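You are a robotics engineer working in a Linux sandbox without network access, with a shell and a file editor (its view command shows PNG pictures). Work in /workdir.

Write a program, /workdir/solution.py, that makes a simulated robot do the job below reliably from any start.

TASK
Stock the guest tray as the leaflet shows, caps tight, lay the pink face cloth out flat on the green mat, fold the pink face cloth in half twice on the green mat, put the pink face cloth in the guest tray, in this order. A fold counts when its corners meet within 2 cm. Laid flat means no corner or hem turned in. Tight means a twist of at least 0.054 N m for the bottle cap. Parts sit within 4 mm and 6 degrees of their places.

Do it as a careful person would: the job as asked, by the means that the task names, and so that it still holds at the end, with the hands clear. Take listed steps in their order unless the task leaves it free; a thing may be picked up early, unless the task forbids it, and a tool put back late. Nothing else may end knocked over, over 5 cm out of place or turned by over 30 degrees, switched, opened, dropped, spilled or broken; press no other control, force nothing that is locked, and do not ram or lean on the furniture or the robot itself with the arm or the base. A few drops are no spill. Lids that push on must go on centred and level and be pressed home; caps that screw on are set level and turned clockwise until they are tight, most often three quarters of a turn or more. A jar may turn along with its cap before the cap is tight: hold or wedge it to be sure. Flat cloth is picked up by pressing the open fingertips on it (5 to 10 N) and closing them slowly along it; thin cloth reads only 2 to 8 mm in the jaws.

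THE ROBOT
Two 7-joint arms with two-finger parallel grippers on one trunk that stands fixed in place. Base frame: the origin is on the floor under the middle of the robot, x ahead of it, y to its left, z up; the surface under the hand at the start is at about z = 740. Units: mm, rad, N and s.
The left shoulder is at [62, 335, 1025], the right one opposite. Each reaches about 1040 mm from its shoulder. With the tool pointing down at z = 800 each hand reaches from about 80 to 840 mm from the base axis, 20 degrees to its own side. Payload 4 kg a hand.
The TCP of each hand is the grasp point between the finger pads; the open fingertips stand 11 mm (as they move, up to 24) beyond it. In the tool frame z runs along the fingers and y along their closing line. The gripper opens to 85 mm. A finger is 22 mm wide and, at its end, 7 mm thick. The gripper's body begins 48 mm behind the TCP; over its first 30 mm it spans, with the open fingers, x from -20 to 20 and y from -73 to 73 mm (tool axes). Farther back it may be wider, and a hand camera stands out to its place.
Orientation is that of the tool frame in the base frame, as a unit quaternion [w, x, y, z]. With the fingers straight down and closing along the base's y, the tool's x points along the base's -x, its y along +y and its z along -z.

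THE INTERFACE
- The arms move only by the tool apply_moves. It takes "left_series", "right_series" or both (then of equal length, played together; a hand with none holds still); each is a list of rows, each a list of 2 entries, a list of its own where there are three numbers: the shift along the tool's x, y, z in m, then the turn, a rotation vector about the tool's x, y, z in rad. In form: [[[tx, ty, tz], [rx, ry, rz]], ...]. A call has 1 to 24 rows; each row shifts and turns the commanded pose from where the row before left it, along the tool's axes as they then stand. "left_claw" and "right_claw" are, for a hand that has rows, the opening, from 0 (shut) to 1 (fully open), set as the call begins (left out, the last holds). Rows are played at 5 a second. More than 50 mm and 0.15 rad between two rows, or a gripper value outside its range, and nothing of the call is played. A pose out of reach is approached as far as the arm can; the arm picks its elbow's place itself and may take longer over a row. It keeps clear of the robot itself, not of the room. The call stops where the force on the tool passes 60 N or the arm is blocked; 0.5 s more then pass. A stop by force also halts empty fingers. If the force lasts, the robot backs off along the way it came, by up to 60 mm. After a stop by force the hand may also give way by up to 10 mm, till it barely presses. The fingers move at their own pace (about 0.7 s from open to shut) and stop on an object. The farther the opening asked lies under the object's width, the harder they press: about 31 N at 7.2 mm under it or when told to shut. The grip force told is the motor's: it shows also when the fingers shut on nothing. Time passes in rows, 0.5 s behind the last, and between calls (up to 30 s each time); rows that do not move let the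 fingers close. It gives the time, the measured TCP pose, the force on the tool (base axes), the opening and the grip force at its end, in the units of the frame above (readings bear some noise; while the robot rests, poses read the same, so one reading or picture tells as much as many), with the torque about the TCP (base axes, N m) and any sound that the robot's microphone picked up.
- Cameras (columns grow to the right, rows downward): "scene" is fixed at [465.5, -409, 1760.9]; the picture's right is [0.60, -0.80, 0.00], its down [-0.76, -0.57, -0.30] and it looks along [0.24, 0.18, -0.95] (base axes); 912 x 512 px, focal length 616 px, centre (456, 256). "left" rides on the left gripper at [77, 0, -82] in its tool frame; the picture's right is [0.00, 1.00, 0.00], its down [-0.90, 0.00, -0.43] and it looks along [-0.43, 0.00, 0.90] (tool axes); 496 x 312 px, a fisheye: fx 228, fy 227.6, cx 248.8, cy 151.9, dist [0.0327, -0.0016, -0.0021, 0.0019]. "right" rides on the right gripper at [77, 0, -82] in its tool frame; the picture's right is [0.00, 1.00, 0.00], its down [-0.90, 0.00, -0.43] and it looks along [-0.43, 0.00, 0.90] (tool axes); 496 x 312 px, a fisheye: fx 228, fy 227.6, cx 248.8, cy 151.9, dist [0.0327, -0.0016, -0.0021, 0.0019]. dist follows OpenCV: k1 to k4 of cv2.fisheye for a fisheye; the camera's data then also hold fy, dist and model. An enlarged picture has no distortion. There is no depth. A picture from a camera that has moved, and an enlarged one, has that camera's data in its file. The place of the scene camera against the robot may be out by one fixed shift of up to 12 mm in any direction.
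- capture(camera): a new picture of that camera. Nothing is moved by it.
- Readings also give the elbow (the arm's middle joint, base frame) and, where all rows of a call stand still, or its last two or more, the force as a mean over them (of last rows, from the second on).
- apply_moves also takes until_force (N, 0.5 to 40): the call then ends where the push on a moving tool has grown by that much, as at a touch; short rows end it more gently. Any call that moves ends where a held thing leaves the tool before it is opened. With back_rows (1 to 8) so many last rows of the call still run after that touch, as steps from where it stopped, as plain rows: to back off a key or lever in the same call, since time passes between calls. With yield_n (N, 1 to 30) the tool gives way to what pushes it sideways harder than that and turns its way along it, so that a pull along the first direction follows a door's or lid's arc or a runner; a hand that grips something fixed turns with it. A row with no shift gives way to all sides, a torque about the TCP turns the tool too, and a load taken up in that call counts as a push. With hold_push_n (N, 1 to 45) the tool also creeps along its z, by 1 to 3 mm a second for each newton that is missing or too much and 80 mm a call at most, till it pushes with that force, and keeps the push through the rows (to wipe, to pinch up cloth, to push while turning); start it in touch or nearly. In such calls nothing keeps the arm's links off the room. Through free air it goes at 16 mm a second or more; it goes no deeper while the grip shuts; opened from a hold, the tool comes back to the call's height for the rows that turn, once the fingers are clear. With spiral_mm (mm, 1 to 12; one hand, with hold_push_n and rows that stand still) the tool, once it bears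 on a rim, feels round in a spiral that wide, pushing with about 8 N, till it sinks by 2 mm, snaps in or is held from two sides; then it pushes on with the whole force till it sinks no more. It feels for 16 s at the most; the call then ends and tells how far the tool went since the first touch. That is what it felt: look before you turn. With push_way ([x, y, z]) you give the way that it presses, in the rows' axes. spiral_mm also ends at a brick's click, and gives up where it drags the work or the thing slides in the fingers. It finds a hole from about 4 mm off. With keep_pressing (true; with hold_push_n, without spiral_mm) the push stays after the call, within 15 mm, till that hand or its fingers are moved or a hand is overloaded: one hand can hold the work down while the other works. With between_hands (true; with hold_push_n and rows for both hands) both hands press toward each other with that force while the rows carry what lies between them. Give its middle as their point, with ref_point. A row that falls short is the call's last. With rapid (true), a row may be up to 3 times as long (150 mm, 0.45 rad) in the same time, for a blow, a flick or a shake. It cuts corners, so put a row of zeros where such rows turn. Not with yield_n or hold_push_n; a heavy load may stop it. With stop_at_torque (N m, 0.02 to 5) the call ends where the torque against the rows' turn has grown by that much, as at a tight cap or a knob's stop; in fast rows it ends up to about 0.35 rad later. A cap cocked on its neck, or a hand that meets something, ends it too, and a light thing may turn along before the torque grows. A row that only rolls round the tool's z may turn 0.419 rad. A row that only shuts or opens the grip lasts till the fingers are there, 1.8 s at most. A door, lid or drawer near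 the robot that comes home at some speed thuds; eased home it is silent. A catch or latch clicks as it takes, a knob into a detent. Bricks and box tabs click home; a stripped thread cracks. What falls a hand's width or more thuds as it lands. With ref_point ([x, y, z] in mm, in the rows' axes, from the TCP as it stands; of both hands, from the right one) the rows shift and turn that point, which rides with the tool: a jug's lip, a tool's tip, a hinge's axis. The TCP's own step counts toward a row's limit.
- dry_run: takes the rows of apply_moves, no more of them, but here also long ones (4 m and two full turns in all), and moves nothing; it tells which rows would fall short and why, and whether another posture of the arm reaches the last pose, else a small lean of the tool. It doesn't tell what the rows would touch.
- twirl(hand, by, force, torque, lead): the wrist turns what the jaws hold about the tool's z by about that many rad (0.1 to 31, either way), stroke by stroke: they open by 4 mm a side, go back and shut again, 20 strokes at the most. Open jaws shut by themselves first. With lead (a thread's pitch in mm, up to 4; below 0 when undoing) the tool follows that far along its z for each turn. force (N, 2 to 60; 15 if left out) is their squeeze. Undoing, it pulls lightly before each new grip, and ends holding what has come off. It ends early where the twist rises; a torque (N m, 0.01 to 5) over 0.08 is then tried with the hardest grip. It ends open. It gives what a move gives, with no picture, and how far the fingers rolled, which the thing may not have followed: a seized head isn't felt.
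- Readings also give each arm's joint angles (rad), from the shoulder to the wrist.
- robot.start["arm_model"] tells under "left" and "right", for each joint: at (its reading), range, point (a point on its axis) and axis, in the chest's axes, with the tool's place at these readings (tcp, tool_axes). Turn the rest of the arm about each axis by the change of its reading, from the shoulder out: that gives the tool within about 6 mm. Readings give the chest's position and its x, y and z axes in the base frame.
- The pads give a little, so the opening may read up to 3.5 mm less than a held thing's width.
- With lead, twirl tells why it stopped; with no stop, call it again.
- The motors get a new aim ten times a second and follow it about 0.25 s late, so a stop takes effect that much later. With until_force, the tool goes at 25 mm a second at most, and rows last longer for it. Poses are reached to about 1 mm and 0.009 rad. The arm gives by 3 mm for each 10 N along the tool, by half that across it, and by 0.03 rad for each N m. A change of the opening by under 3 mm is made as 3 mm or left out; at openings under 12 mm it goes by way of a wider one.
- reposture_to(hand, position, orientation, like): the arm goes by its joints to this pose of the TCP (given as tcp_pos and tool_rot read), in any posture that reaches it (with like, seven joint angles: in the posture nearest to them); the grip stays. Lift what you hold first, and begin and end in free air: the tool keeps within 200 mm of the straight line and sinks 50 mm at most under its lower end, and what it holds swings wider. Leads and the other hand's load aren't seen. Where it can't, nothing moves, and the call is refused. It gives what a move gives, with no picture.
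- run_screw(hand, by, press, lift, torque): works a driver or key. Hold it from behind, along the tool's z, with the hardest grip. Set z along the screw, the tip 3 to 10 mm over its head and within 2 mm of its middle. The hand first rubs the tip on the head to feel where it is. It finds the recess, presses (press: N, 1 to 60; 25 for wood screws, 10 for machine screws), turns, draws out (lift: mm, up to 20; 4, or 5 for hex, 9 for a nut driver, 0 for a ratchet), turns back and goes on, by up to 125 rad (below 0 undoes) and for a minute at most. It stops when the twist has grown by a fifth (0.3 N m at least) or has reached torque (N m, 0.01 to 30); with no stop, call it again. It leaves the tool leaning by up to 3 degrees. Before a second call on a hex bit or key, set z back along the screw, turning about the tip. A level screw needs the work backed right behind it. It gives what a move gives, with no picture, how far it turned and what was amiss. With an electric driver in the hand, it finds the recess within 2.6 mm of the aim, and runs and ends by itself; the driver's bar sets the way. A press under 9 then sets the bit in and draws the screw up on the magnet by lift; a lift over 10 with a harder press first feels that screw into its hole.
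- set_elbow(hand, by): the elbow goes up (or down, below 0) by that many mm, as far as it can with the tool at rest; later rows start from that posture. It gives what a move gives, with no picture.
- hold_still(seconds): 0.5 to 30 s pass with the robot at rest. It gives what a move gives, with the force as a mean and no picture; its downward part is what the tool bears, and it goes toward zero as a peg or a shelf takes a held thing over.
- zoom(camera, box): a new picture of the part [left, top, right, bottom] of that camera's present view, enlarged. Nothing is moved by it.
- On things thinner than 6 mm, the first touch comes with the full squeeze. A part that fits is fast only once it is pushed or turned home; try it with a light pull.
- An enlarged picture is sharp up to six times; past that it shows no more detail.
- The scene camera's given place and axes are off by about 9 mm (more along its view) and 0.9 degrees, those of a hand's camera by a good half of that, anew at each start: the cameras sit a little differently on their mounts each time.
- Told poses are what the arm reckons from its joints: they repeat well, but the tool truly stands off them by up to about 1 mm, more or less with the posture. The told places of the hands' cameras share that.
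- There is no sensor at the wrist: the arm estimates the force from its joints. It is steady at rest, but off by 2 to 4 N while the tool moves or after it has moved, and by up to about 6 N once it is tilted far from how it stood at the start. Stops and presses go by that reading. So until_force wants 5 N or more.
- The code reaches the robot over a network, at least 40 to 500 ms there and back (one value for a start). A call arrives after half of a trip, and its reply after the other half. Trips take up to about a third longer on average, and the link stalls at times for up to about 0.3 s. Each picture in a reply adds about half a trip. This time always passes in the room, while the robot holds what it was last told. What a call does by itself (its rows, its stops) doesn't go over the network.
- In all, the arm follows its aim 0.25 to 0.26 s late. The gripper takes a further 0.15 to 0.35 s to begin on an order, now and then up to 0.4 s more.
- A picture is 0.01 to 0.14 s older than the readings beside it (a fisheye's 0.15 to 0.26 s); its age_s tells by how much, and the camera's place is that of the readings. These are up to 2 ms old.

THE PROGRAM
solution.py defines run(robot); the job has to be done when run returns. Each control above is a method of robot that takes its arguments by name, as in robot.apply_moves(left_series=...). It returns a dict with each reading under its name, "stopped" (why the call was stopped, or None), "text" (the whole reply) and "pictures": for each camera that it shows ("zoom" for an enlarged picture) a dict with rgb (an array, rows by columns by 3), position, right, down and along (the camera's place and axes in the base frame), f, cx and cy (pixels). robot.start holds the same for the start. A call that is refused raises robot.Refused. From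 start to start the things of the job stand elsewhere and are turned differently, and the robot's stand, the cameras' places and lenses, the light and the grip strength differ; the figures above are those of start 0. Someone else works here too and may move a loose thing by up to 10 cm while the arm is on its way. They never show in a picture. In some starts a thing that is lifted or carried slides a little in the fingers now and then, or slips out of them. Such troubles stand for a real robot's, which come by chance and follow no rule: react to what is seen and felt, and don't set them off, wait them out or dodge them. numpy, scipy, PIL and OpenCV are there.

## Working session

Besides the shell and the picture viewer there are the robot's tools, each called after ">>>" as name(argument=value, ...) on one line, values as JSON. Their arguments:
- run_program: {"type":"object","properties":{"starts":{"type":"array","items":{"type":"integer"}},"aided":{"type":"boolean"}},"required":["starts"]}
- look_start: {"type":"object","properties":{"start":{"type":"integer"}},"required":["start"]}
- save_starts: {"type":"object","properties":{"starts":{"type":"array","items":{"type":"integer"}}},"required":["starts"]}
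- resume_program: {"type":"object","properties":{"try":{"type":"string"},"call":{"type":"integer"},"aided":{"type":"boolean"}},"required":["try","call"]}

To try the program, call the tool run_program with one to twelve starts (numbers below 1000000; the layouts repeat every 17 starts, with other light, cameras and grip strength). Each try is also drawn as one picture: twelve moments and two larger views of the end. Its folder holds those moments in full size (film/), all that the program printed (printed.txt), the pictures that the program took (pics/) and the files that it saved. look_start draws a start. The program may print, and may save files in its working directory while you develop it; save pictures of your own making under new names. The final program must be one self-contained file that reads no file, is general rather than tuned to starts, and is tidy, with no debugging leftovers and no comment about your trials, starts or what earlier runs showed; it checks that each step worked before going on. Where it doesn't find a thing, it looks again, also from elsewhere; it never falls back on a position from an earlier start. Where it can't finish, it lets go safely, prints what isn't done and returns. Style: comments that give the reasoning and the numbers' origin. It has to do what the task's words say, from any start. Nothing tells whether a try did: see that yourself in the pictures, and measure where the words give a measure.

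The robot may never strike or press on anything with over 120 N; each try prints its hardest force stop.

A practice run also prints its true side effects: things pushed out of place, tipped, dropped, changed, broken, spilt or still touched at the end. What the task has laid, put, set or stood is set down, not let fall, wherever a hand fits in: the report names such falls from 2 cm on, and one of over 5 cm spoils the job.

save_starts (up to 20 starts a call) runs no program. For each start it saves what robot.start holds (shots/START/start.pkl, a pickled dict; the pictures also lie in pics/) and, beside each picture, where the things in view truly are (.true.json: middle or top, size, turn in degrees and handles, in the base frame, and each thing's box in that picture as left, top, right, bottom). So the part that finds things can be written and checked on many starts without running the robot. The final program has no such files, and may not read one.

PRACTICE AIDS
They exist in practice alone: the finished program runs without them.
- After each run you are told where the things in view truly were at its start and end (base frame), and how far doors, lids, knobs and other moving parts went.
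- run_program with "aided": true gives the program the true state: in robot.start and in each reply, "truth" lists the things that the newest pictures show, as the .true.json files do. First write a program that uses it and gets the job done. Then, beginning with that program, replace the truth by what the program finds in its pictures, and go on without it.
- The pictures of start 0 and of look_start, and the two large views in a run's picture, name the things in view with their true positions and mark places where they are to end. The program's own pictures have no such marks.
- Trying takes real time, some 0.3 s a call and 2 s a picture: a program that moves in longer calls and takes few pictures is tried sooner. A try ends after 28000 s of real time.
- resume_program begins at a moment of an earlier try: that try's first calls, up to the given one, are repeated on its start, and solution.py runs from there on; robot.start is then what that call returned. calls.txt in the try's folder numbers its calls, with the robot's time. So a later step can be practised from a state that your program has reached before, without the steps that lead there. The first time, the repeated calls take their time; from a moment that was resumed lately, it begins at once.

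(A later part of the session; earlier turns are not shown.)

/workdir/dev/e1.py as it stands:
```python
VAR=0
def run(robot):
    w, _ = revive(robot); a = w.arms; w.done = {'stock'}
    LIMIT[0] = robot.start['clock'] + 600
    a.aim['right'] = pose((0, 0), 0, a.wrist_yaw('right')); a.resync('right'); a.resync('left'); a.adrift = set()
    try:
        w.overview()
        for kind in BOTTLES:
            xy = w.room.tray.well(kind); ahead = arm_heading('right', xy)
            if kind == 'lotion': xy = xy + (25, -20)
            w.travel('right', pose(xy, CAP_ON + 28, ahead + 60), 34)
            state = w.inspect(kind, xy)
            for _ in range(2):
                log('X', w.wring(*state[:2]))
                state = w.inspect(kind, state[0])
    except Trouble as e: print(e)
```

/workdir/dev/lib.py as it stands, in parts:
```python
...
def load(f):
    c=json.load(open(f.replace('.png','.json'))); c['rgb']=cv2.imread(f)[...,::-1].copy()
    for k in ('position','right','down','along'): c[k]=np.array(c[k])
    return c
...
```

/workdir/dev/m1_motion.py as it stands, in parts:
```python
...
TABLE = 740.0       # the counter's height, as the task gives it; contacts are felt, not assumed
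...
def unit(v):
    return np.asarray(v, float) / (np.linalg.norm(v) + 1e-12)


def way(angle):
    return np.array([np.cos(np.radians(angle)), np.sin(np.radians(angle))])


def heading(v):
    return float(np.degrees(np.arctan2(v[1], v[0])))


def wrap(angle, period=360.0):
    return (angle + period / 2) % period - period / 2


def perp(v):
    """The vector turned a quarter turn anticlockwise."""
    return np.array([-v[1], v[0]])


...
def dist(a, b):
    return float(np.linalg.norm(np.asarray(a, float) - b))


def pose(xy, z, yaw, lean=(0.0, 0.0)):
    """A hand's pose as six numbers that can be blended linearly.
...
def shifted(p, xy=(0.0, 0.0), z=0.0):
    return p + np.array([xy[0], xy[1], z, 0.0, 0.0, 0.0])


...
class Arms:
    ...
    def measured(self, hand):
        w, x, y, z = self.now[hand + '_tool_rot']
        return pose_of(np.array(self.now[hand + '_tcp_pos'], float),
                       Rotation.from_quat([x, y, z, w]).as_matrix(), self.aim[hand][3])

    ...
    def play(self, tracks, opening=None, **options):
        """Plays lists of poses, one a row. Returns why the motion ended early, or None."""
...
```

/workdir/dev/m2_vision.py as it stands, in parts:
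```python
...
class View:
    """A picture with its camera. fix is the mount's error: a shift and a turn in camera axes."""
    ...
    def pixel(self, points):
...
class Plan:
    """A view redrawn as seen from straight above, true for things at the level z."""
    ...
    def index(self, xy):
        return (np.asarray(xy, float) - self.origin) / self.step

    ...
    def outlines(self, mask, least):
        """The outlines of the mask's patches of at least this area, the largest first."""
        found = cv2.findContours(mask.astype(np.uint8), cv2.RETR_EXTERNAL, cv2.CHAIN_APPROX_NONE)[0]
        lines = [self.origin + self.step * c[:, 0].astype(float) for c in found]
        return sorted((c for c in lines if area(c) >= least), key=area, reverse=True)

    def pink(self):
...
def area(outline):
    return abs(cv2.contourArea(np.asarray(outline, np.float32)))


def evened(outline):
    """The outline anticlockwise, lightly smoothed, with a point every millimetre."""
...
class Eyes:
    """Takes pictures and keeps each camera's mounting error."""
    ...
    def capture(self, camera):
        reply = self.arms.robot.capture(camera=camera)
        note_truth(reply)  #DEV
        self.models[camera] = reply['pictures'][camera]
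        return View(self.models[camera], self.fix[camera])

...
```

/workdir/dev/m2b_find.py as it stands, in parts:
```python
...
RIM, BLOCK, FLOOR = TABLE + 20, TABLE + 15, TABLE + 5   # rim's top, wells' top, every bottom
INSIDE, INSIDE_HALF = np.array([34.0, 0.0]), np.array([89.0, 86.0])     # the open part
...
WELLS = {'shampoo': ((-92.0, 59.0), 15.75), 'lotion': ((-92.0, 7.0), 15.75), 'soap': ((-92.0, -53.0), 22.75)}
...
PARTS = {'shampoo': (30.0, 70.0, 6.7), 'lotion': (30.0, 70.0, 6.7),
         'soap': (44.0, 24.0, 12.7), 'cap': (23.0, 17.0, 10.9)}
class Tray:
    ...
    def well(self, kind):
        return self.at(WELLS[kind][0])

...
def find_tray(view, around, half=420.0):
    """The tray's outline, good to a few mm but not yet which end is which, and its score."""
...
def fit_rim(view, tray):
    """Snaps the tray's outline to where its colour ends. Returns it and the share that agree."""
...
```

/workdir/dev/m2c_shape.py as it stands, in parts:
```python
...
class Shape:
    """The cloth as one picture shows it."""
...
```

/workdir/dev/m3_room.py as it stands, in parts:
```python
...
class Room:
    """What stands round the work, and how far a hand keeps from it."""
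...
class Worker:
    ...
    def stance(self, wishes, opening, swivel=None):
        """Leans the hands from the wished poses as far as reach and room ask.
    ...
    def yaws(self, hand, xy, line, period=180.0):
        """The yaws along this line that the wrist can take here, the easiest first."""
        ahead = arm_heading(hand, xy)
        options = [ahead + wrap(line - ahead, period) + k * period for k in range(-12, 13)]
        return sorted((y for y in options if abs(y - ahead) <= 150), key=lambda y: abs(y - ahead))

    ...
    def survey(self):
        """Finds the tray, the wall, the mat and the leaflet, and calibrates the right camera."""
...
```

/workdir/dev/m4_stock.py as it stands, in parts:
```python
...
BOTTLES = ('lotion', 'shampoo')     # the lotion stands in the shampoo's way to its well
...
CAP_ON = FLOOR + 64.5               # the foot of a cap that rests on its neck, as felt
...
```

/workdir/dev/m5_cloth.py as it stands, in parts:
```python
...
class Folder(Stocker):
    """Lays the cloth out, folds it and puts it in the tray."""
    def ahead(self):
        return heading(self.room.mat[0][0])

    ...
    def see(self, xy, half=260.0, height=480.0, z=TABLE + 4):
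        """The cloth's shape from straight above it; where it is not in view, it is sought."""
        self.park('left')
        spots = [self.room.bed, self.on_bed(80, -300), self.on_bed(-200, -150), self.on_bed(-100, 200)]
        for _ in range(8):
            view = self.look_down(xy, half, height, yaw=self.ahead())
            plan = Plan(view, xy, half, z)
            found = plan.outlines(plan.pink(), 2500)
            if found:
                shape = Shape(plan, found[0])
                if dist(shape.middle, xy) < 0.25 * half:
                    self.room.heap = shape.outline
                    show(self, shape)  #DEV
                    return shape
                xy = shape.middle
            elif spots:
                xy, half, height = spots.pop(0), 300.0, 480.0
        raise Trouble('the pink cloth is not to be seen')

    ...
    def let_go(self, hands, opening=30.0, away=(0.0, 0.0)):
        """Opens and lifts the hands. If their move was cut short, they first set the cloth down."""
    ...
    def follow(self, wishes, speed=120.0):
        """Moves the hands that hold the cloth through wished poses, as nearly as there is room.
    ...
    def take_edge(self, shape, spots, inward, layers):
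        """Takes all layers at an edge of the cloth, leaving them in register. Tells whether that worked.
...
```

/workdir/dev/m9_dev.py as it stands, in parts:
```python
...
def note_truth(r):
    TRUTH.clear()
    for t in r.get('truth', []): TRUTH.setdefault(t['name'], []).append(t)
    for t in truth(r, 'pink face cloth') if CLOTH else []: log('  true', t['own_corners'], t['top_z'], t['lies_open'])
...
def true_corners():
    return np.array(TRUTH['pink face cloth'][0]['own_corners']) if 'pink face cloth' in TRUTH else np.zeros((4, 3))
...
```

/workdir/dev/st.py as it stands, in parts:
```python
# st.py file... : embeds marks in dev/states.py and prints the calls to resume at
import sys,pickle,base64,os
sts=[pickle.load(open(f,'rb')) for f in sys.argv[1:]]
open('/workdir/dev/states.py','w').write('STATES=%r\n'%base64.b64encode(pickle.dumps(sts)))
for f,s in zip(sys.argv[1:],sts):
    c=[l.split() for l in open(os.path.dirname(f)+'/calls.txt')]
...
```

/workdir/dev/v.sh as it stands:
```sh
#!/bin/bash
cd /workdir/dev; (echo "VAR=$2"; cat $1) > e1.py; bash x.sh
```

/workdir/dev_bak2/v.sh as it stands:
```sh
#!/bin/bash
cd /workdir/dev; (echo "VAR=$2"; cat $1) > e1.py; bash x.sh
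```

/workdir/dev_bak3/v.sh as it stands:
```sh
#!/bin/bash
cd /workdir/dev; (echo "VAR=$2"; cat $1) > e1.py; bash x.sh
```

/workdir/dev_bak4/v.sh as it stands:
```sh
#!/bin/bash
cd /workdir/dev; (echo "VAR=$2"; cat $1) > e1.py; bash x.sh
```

View /tmp/a.png

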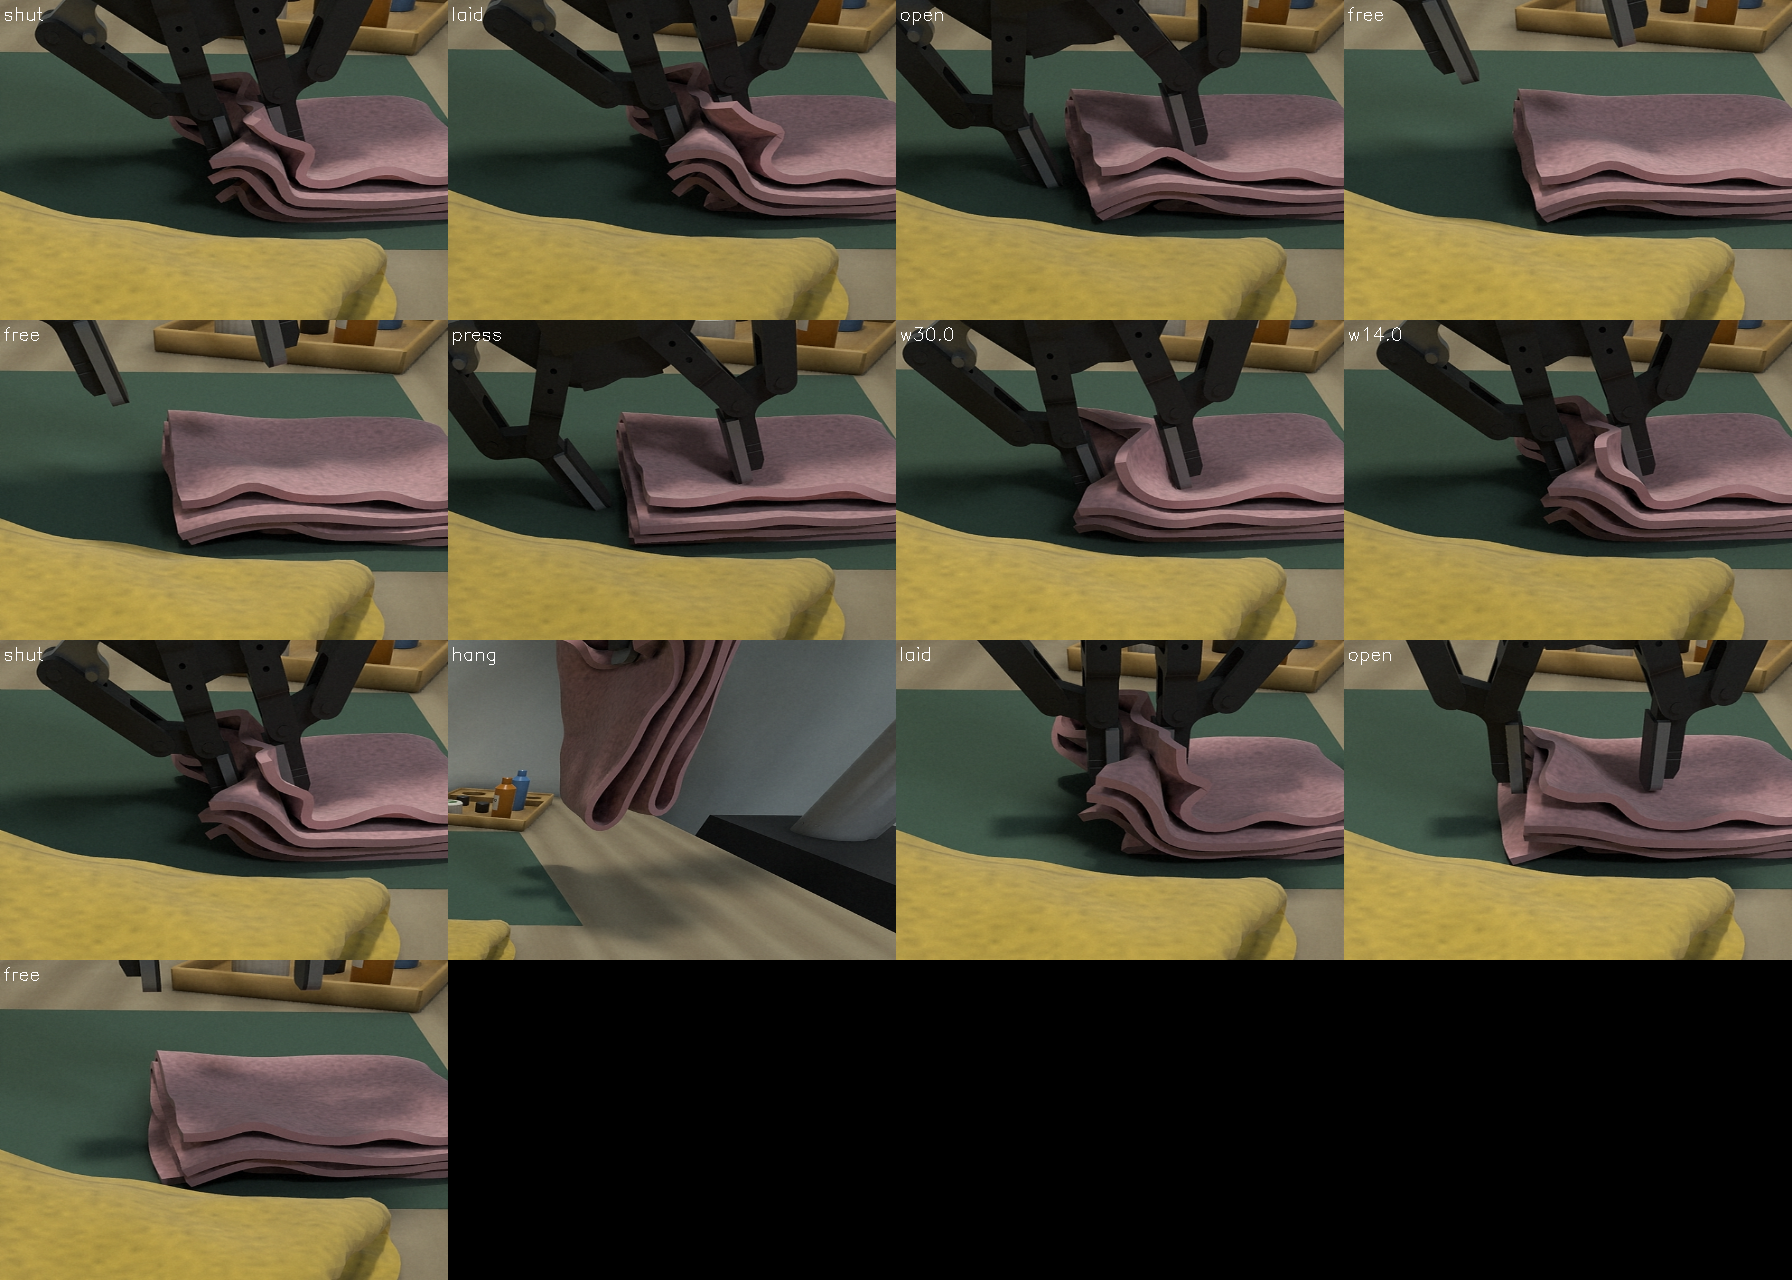

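```bash
cd /workdir; cat runs/061_start1714/pics/559_zoom.json; echo; ls runs/061_start1714/pics | head -20 | tr '\n' ' '; cat > dev/off.py <<'EOF'
# offline helpers: the dev build with saved pictures
import json,glob,cv2,numpy as np,types,os,pickle,sys
src=''.join(open('/workdir/dev/'+f+'.py').read() for f in 'm1_motion m2_vision m2b_find m2c_shape m3_room m4_stock m5_cloth m6_run m9_dev'.split())
exec(src)
def log(*a): print(*[np.round(x,1).tolist() if isinstance(x,np.ndarray) else (round(x,2) if isinstance(x,float) else x) for x in a])
def draw(*a,**k): pass
def keep(*a,**k): pass
def pic(f):
    d=json.load(open(f[:-4]+'.json')); d['rgb']=cv2.imread(f)[...,::-1].copy()
    for k in ('position','right','down','along'): d[k]=np.array(d[k],float)
    return d
def pics(run): return sorted(glob.glob(f'/workdir/runs/{run}/pics/*.png'),key=lambda f:int(os.path.basename(f).split('_')[0]))
def surveyed(run):
    fs=[f for f in pics(run) if not os.path.basename(f).startswith('000_')]
    w=Folder.__new__(Folder); w.room=Room()
    class A:
        aim={'right':pose((0,0),0,0)}
        def stay(s,*a,**k): pass
        def go(s,*a,**k): pass
    w.arms=A(); w.eyes=Eyes(w.arms)
    nxt=lambda *a,**k: View(pic(fs.pop(0)),w.eyes.fix['right'])
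    w.eyes.capture=nxt; w.over_tray=nxt; w.look_down=nxt; w.park=lambda h:None; w.unwind=lambda:None
    w.survey(); return w
EOF
cd /tmp; python3 - <<'EOF'
import sys; sys.path.insert(0,'/workdir/dev')
from off import *
w=surveyed('061_start1714'); print(w.room.wall,w.room.bed,w.room.hems,w.eyes.fix)
for n in (559,562,566,570):
    v=View(pic(f'/workdir/runs/061_start1714/pics/{n}_zoom.png'),w.eyes.fix['right'])
    t,a=fit_rim(v,Tray((454,-355),152)); print(n,t.middle,t.yaw,a)
    t,s=find_tray(v,np.array((454,-355.)),260.); print(t.middle,t.yaw,s)
EOF
```

```text
{"position": [530.9, -355.5, 1026.1], "right": [-0.0528, -0.9986, -0.0011], "down": [-0.9005, 0.0471, 0.4323], "along": [-0.4316, 0.0239, -0.9018], "f": 333.3, "cx": 249.7, "cy": 339.0, "age_s": 0.18}
000_left.json 000_left.png 000_right.json 000_right.png 000_scene.json 000_scene.png 002_right.json 002_right.png 007_zoom.json 007_zoom.png 011_zoom.json 011_zoom.png 015_zoom.json 015_zoom.png 018_zoom.json 018_zoom.png 022_zoom.json 022_zoom.png 023_right.json 023_right.png fix [-24.0, 7.0, 4.0, -4.0, 3.0, 1.0] 20 0.07
tray [447.2, -359.1] 150.83 0.51 []
(array([-0.00872654, -0.99996192]), np.float64(591.7048340497296)) [ 637. -112.] [640.5  26.5] {'left': array([0., 0., 0., 0., 0., 0.]), 'right': array([-2.42032232,  0.71376173,  0.43147645, -0.40559158,  0.26051413,
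        0.13247174])}
559 [ 455.14893419 -356.47820461] 152.02353155715005 0.5083333333333333
[ 454. -355.] 153.0 0.32270902395248413
562 [ 453.80708212 -353.06751898] 151.97764188661708 0.6333333333333333
[ 454. -355.] 153.0 0.374728262424469
566 [ 451.77731098 -355.32353917] 151.97918155927408 0.48333333333333334
[ 478. -399.] 63.0 0.3262011408805847
570 [ 454.14810962 -356.92094123] 151.91806462252816 0.5083333333333333
[ 454. -355.] 153.0 0.2998209595680237
```

```bash
cd /workdir; cat > dev/stowcall.py <<'EOF'
# for a finished try: the call before the stow, and the state there
import sys; sys.path.insert(0,'/workdir/dev')
from off import *
import base64
def state(run, k):
    """k: the number of the picture that has_moved took for the stow"""
    w=surveyed(run); fix=w.eyes.fix['right']
    fs=[f for f in pics(run) if not os.path.basename(f).startswith('000_')]
    calls=[l.split() for l in open(f'/workdir/runs/{run}/calls.txt')]
    pc=[c for c in calls if c[3] in('zoom','capture')]
    assert len(pc)==len(fs),(len(pc),len(fs))
    i=[int(os.path.basename(f).split('_')[0]) for f in fs].index(k)
    print(run,[(os.path.basename(f),c[0],c[1]) for f,c in list(zip(fs,pc))[i-4:i+2]])
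    for j in range(i-1,i-7,-1):
        v=View(pic(fs[j]),fix); plan=Plan(v,w.room.hems-(69,69),180.,TABLE+12); f=plan.outlines(plan.pink(),12000)
        if f and dist(v.place[:2],f[0].mean(0))<90: break
    print('shape from',fs[j],area(f[0]))
    call=int(pc[i-1][0])
    room={k:(('T',x.middle,x.yaw) if isinstance(x,Tray) else x) for k,x in w.room.__dict__.items()}
    room['heap']=f[0][::4]
    print('resume at',call,pc[i-1][1])
    return dict(room=room,fix=w.eyes.fix,clock=float(pc[i-1][1]),outline=evened(f[0])[::3],z=TABLE+12,view=(dict(pic(fs[i-1]),rgb=None)))
sts=[state(a.split(':')[0],int(a.split(':')[1])) for a in sys.argv[1:]]
open('/workdir/dev/states.py','w').write('STATES=%r\n'%base64.b64encode(pickle.dumps(sts)))
EOF
for s in 1707 1705; do ls runs/061_start$s/pics/*_right.png | tail -2; done; cd /tmp; python3 /workdir/dev/stowcall.py 061_start1714:536 061_start1704:556
```

```text
runs/061_start1707/pics/546_right.png
runs/061_start1707/pics/576_right.png
runs/061_start1705/pics/523_right.png
runs/061_start1705/pics/554_right.png
fix [-24.0, 7.0, 4.0, -4.0, 3.0, 1.0] 20 0.07
tray [447.2, -359.1] 150.83 0.51 []
061_start1714 [('506_right.png', '456', '754.4'), ('521_zoom.png', '470', '776.6'), ('524_zoom.png', '473', '780.8'), ('533_zoom.png', '482', '795.3'), ('536_right.png', '485', '800.6'), ('559_zoom.png', '507', '836.6')]
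shape from /workdir/runs/061_start1714/pics/521_zoom.png 20005.5
resume at 482 795.3
fix [27.0, -33.0, -15.0, 0.0, 1.0, 0.0] 20 0.08
tray [453.4, -431.8] 194.61 1.0 []
061_start1704 [('530_zoom.png', '478', '768.2'), ('533_right.png', '481', '771.9'), ('547_zoom.png', '495', '793.5'), ('551_zoom.png', '499', '798.5'), ('556_right.png', '503', '804.5'), ('580_zoom.png', '527', '843.0')]
shape from /workdir/runs/061_start1704/pics/547_zoom.png 19562.499999135733
resume at 499 798.5
```

View /tmp/c.png

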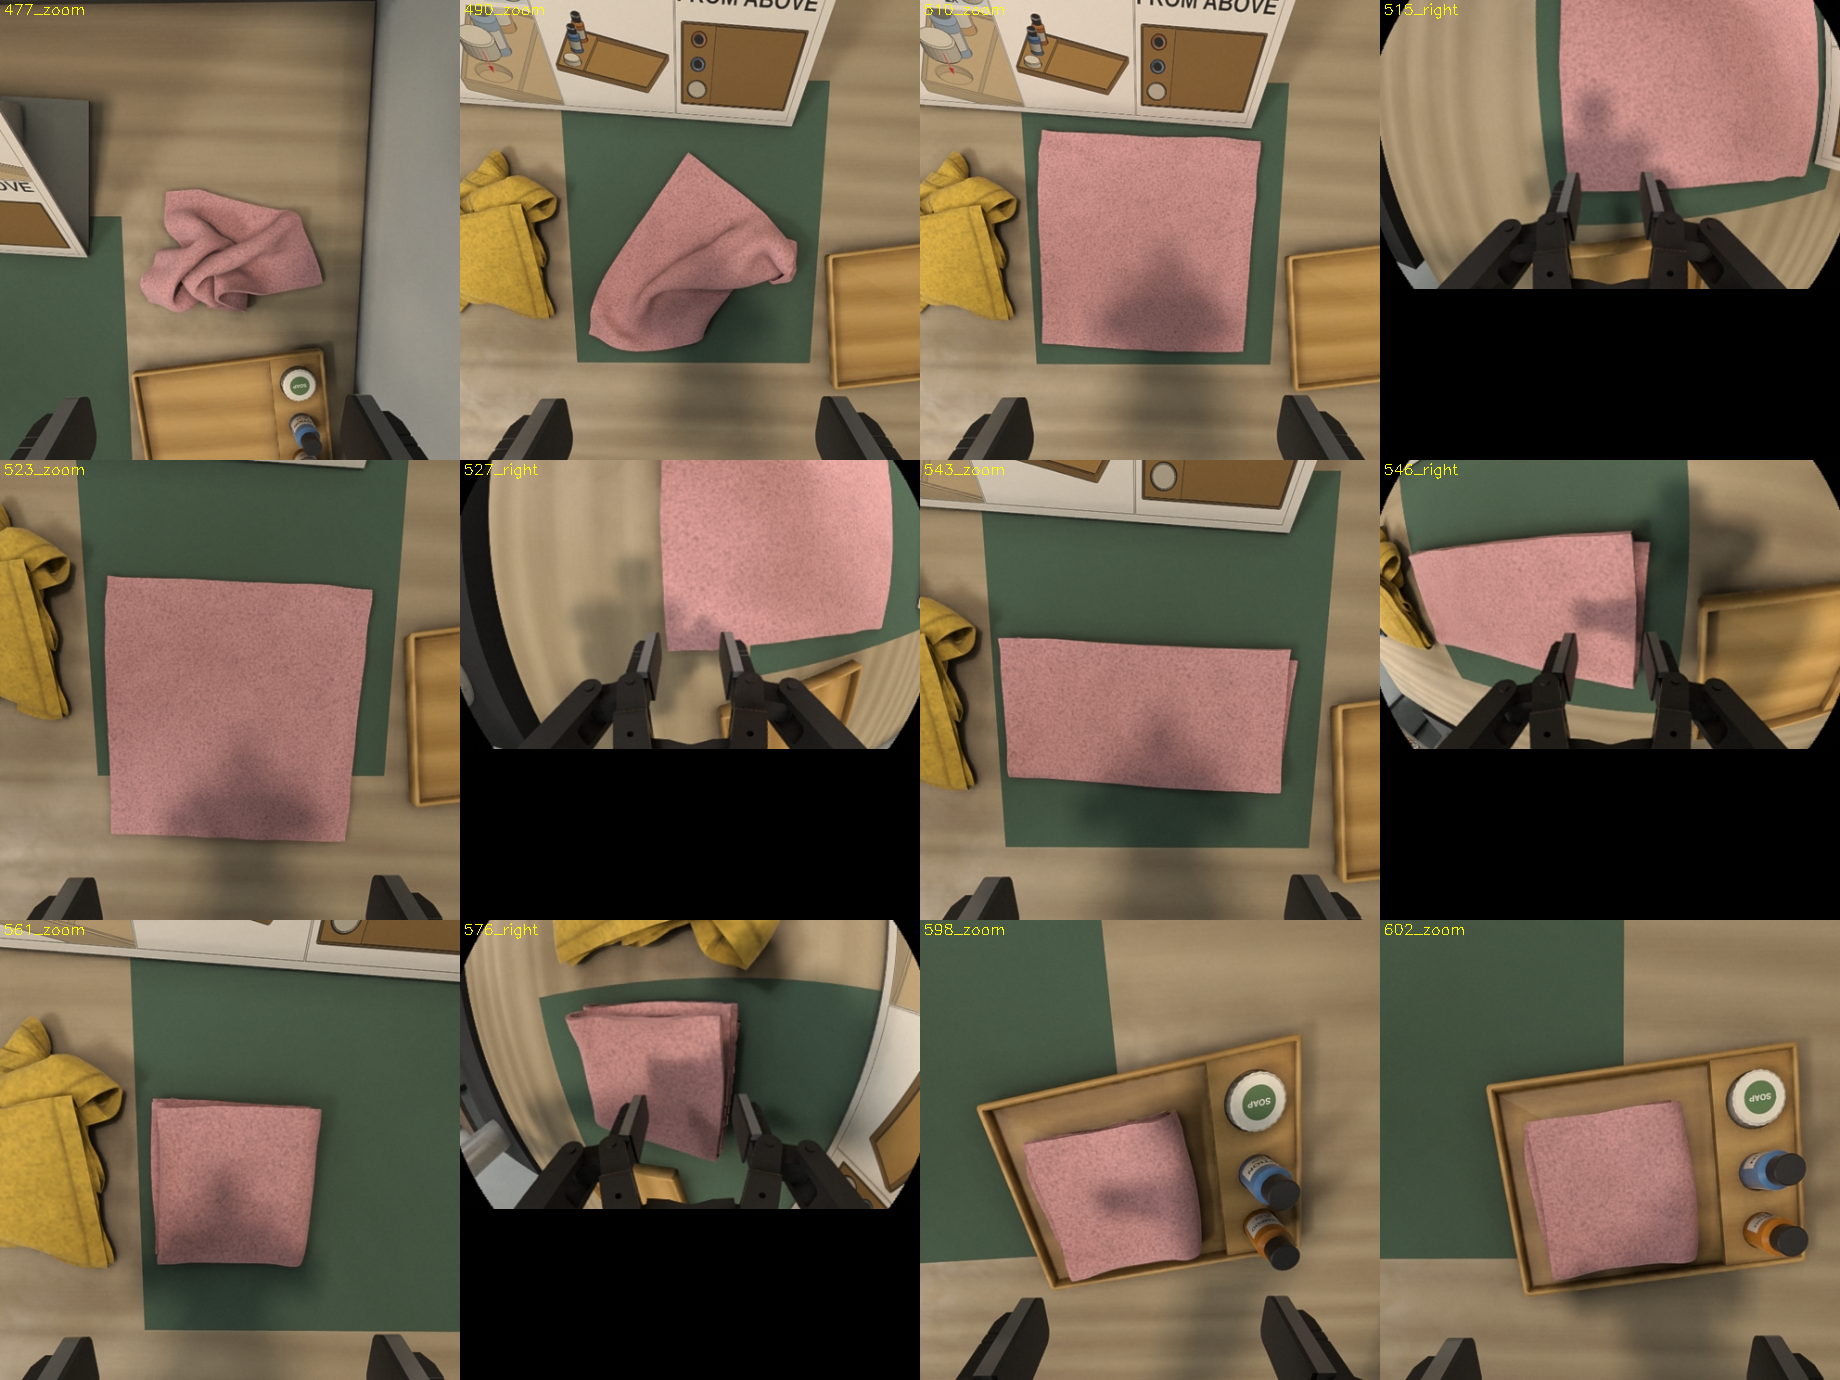

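```bash
cd /tmp; python3 /workdir/dev/stowcall.py 061_start1714:536 061_start1704:556 061_start1707:576 061_start1705:554 | grep -E "resume|061_start17..\s"; cd /workdir; cat > dev/e_lay.py <<'EOF'
def rev2(robot):
    import pickle, base64, types
    sts = pickle.loads(base64.b64decode(STATES))
    st = min(sts, key=lambda s: abs(s['clock'] - robot.start['clock']))
    w = Folder(robot); a = w.arms
    w.room.__dict__.update({k: (Tray(v[1], v[2]) if isinstance(v, tuple) and isinstance(v[0], str) else v) for k, v in st['room'].items()})
    w.eyes.fix, a.wall, w.seated, w.capped, w.done = st['fix'], w.room.wall, set(WELLS), set(BOTTLES), {'stock', 'flat', 'fold'}
    w.eyes.capture('right'); t = TRUTH['guest tray'][0]; tray = w.room.tray = Tray(t['centre'][:2], t['yaw'])
    w.room.standing = [(tray.well(k), PARTS[k][0] / 2, CAP_ON + 17 if k in BOTTLES else FLOOR + 24) for k in WELLS]
    LIMIT[0] = robot.start['clock'] + 400
    log('revived', st['clock'], robot.start['clock'])
    return w, Shape(types.SimpleNamespace(z=st['z']), st['outline'])
def st(w, tag, side=None, cam='right', at=None):
    a = w.arms; m = a.measured('right')
    if tag not in ('before', 'end') and not P.get('pics', True): return
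    a.stay(['right'], **({'hold_push_n': 4} if tag in ('pressed', 'open') else {}))
    ims = [cv2.resize(w.eyes.capture('right').rgb[40:312, 90:410], (400, 340))]
    c = true_corners()
    if P.get('left'):
        at = np.append(m[:2] + 30 * side, m[2] - 10) if at is None else at
        lens = w.eyes.lens('left'); u = lens.pixel(at); k = 228 * 85 / dist(at, lens.place)
        box = [int(np.clip(u[0] - 1.3 * k, 0, 460)), int(np.clip(u[1] - k, 0, 280)), int(np.clip(u[0] + 1.3 * k, 30, 496)), int(np.clip(u[1] + k, 30, 312))]
        r = a.robot.zoom(camera='left', box=box); ims.append(cv2.resize(r['pictures']['zoom']['rgb'], (440, 340)))
        if not c.any(): note_truth(r); c = true_corners()
    im = np.ascontiguousarray(np.hstack(ims)); _n[0] += 1
    cv2.putText(im, tag, (3, 20), 0, .6, (255, 255, 255), 1); cv2.imwrite(f'v{_n[0]:03d}_snap.png', im[..., ::-1])
    if not c.any(): c = spy(w)
    if not ORD: ORD[:] = list(np.argsort(c[:, 2]))
    c = c[ORD]; F = np.column_stack([side, -perp(side)]); d = np.linalg.norm(c[:, None, :2] - c[:, :2], axis=2)
    ref = c[1:, :2].mean(0)
    log('X', tag.ljust(8), 'side/lead', np.round((c[:, :2] - ref) @ F).astype(int).tolist(), 'z', (c[:, 2] - 740).astype(int).tolist(), 'spread', round(d.max()), 'w', a.width('right'), 'from tip', np.round((ref - m[:2]) @ F).astype(int).tolist(), round(m[2] - 740), np.round(m[4:] @ F).tolist())
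def stow(self, shape):
    arms, tray, box = self.arms, self.room.tray, shape.box(self.ahead())
    along = unit(box[2] - box[1]); inward = perp(along)
    if not self.take_edge(shape, {'right': ((box[1] + box[2]) / 2 + P.get('aside', 10) * along, heading(along))}, inward, 4):
        return
    st(self, 'shut', along)
    first = arms.aim['right'].copy()
    aside, options = (first[:2] - shape.middle) @ along, []
    for yaw in self.yaws('right', tray.middle, tray.yaw, 90.0):
        lead, side = way(yaw - 90), way(yaw)
        wishes = [{'right': pose(tray.at(INSIDE) + (aside + out) * side + forward * lead, FLOOR + z, yaw,
                                 (first[4:] @ along) * side - tilt * lead)}
                  for forward, z, tilt, out in P.get('path', ((-75, 190, 0, 0), (-75, 145, 5, 0), (-42, 85, 12, 0), (5, 30, 15, 0), (23, 12, 15, 0)))]
        last = shifted(wishes[-1]['right'], 18 * lead)
        poses, lack = self.stance({'right': last}, 50.0)
        cost = 10 * (lack + self.stance(wishes[1], 15.0)[1]) + 4 * dist(poses['right'][4:], last[4:])
        options.append((cost + abs(yaw - first[3]) / 30 + 20 * (lead @ way(tray.yaw) > 0.5), lead, wishes))
    _, lead, wishes = min(options, key=lambda option: option[0]); side = perp(lead)
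    log('X stow', [(round(o[0]), round(wrap(heading(o[1]) - tray.yaw))) for o in options], 'lead', heading(lead), 'first', first[3:])
    self.follow([{'right': pose(first[:2] + forward * inward, TABLE + z, first[3], first[4:] * share)}
                 for forward, z, share in ((10, 45, 1), (70, 155, 1), (70, 195, 0.7))] + wishes[:1])
    arms.stay(['right'], 3)
    if P.get('left'):
        goal = tray.at(INSIDE); to = unit(goal - (330, 150))
        arms.go('left', pose(goal - 230 * to, TABLE + 110, heading(to), 55 * to), opening=85)
    st(self, 'hang', side)
    if P.get('steps'):
        for i, wish in enumerate(wishes[1:]): self.follow([wish], 100); st(self, f'way{i}', side)
    else:
        self.follow(wishes[1:], 100); st(self, 'laid', side)
    arms.stay(['right'], 2, hold_push_n=4)
    for width in np.linspace(arms.width('right'), 50.0, 4)[1:]:
        step = (width - arms.width('right')) / 2 * lead
        arms.play({'right': [shifted(arms.aim['right'], step)] * 2}, width, hold_push_n=4)
    st(self, 'open', side)
    self.let_go(['right'], 50.0, 6 * lead)
    st(self, 'end', side, at=np.append(tray.at(INSIDE), FLOOR + 10))
def run(robot):
    global P; P = VAR
    w, shape = rev2(robot); log('X var', VAR)
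    left = P.pop('left', 0); st(w, 'before', way(90)); P['left'] = 0
    if left:
        def late(self=w, old=w.take_edge):
            def f(*a):
                r = old(*a); return r
            return f
        P['left'] = 0; P['wants_left'] = 1
    stow(w, shape)
EOF
python3 - <<'EOF'
p='/workdir/dev/e_lay.py'; s=open(p).read()
s=s[:s.index("def run(robot):")]+'''def run(robot):
    global P; P = VAR
    w, shape = rev2(robot); log('X var', VAR)
    st(w, 'before', way(90))
    stow(w, shape)
'''
s=s.replace("    if P.get('left'):\n        at =","    if P.get('placed'):\n        at =").replace("55 * to), opening=85)","55 * to), opening=85); P['placed'] = 1")
open(p,'w').write(s)
EOF
bash dev/v.sh e_lay.py "dict(left=1,steps=1)"
cat > /tmp/rimtest.py <<'EOF'
import sys; sys.path.insert(0,'/workdir/dev')
import off; from off import *
off.log=lambda *a:None
out={}
for run in sorted(glob.glob('/workdir/runs/061_*')+glob.glob('/workdir/runs/057_*')):
    run=os.path.basename(run)
    try: w=surveyed(run)
    except Exception as e: print(run,e); continue
    out[run]=(w.eyes.fix['right'],w.room.tray.middle,w.room.tray.yaw)
pickle.dump(out,open('/tmp/fixes.pkl','wb'))
EOF
(cd /tmp; nohup python3 /tmp/rimtest.py > /tmp/rimtest.log 2>&1 &)
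```

```text
061_start1714 [('506_right.png', '456', '754.4'), ('521_zoom.png', '470', '776.6'), ('524_zoom.png', '473', '780.8'), ('533_zoom.png', '482', '795.3'), ('536_right.png', '485', '800.6'), ('559_zoom.png', '507', '836.6')]
resume at 482 795.3
061_start1704 [('530_zoom.png', '478', '768.2'), ('533_right.png', '481', '771.9'), ('547_zoom.png', '495', '793.5'), ('551_zoom.png', '499', '798.5'), ('556_right.png', '503', '804.5'), ('580_zoom.png', '527', '843.0')]
resume at 499 798.5
061_start1707 [('546_right.png', '497', '761.1'), ('561_zoom.png', '511', '783.2'), ('564_zoom.png', '514', '786.9'), ('573_zoom.png', '523', '801.9'), ('576_right.png', '526', '807.0'), ('598_zoom.png', '547', '843.3')]
resume at 523 801.9
061_start1705 [('523_right.png', '471', '749.4'), ('537_zoom.png', '485', '772.3'), ('541_zoom.png', '488', '776.4'), ('551_zoom.png', '498', '796.4'), ('554_right.png', '501', '801.8'), ('576_zoom.png', '522', '839.4')]
resume at 498 796.4
built
```

>>> resume_program(try="061_start1714", call=482, aided=true)

```text
start 1714: the program ran to its end; ended at 853 s after 53 calls; force stops 0; side effects: none; picture: runs/062_start1714/film.png
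truly, at the start (base frame, mm): guest tray middle [450.0, -359.0, 750.0], turned 151.0 degrees; little shampoo bottle middle [355.0, -359.0, 780.0], turned 151.0 degrees; little lotion bottle middle [441.0, -407.0, 780.0], turned 151.0 degrees; round soap middle [402.0, -285.0, 757.0], turned 151.0 degrees; bottle cap middle [425.0, -345.0, 753.0], turned 151.0 degrees; bottle cap middle [491.0, -325.0, 753.0], turned 151.0 degrees; pink face cloth middle [819.0, -380.0, 762.0], its own corners [[859.0, -324.0, 743.0], [769.0, -363.0, 743.0], [776.0, -517.0, 743.0], [925.0, -342.0, 744.0]], 33% lying open; green mat top [640.0, -115.0, 740.0], turned -90.0 degrees; guest tray inside top [420.0, -343.0, 745.0], turned 151.0 degrees; yellow t-shirt middle [624.0, 154.0, 763.0], its own corners (two of the hem, then the upper outer ends) [[535.0, 135.0, 742.0], [605.0, 76.0, 755.0], [679.0, 67.0, 751.0], [589.0, 256.0, 741.0]], the middle of its top edge [731.0, 122.0, 754.0], 24% lying open; guest tray leaflet middle [931.0, -40.0, 873.0], turned -84.0 degrees
truly, at the end (base frame, mm): guest tray middle [454.0, -355.0, 750.0], turned 152.0 degrees; little shampoo bottle middle [507.0, -451.0, 780.0], turned 152.0 degrees; little lotion bottle middle [532.0, -405.0, 780.0], turned 152.0 degrees; round soap middle [560.0, -352.0, 757.0], turned 151.0 degrees; bottle cap middle [532.0, -405.0, 814.0], turned -29.0 degrees; bottle cap middle [507.0, -451.0, 814.0], turned -29.0 degrees; pink face cloth middle [427.0, -337.0, 761.0], its own corners [[443.0, -410.0, 748.0], [446.0, -422.0, 751.0], [445.0, -424.0, 765.0], [424.0, -402.0, 748.0]], 24% lying open; green mat top [640.0, -115.0, 740.0], turned -90.0 degrees; guest tray inside top [425.0, -339.0, 745.0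], turned 152.0 degrees; yellow t-shirt middle [624.0, 154.0, 763.0], its own corners (two of the hem, then the upper outer ends) [[535.0, 135.0, 742.0], [605.0, 76.0, 755.0], [679.0, 67.0, 751.0], [589.0, 256.0, 741.0]], the middle of its top edge [731.0, 122.0, 754.0], 24% lying open
```

```bash
cd /workdir; cat > dev/lay.sh <<'EOF'
#!/bin/bash
cd /workdir; d=$(ls -d runs/* | tail -${1:-1}); for x in $d; do echo $x; grep -E "^X|lacks" $x/log.txt | cut -c1-200; cat $x/printed.txt; done
python3 - $d <<'PY'
import glob,cv2,numpy as np,sys
ims=[cv2.imread(f) for f in sorted(glob.glob(sys.argv[-1]+'/v*_snap.png'))]
W=max(i.shape[1] for i in ims); ims=[np.pad(i,((0,0),(0,W-i.shape[1]),(0,0))) for i in ims]; n=1700//W
while len(ims)%n: ims.append(np.zeros_like(ims[0]))
cv2.imwrite('/tmp/a.png',np.vstack([np.hstack(ims[i:i+n]) for i in range(0,len(ims),n)]))
PY
EOF
bash dev/lay.sh
```

```text
runs/062_start1714
X var {'left': 1, 'steps': 1}
X before   side/lead [[-6, 1], [1, 2], [3, 0], [-3, -2]] z [3, 10, 18, 26] spread 9 w 84.80 from tip [390, 200] 180 [-0.0, 0.0]
X shut     side/lead [[-14, 1], [-2, 0], [1, 10], [0, -10]] z [10, 22, 27, 55] spread 20 w 11.50 from tip [36, 16] 9 [6.0, -15.0]
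X stow [(4, 90), (56, -180), (42, 0)] lead -118.00 first [89.8, -15.3, 5.9]
X hang     side/lead [[-9, 14], [4, 8], [5, 15], [-9, -23]] z [195, 206, 213, 241] spread 40 w 10.50 from tip [30, 5] 194 [6.0, 0.0]
X way0     side/lead [[-9, 13], [5, 8], [5, 15], [-10, -23]] z [149, 160, 166, 197] spread 40 w 10.50 from tip [29, 7] 149 [6.0, -5.0]
X way1     side/lead [[-8, 10], [4, 6], [5, 13], [-9, -19]] z [88, 98, 103, 139] spread 35 w 10.50 from tip [29, 11] 89 [6.0, -12.0]
X way2     side/lead [[-10, 11], [4, 5], [5, 12], [-9, -18]] z [29, 42, 47, 85] spread 33 w 10.50 from tip [29, 12] 34 [6.0, -15.0]
X way3     side/lead [[-12, 7], [3, 3], [3, 12], [-6, -14]] z [16, 24, 29, 69] spread 27 w 10.50 from tip [29, 16] 18 [6.0, -15.0]
X open     side/lead [[-28, -3], [-6, -7], [4, 4], [2, 3]] z [9, 13, 17, 30] spread 33 w 49.60 from tip [36, 16] 15 [6.0, -15.0]
X end      side/lead [[-26, -5], [-6, -7], [3, 2], [3, 5]] z [8, 8, 11, 25] spread 30 w 70.80 from tip [33, 12] 75 [6.0, -15.0]
```

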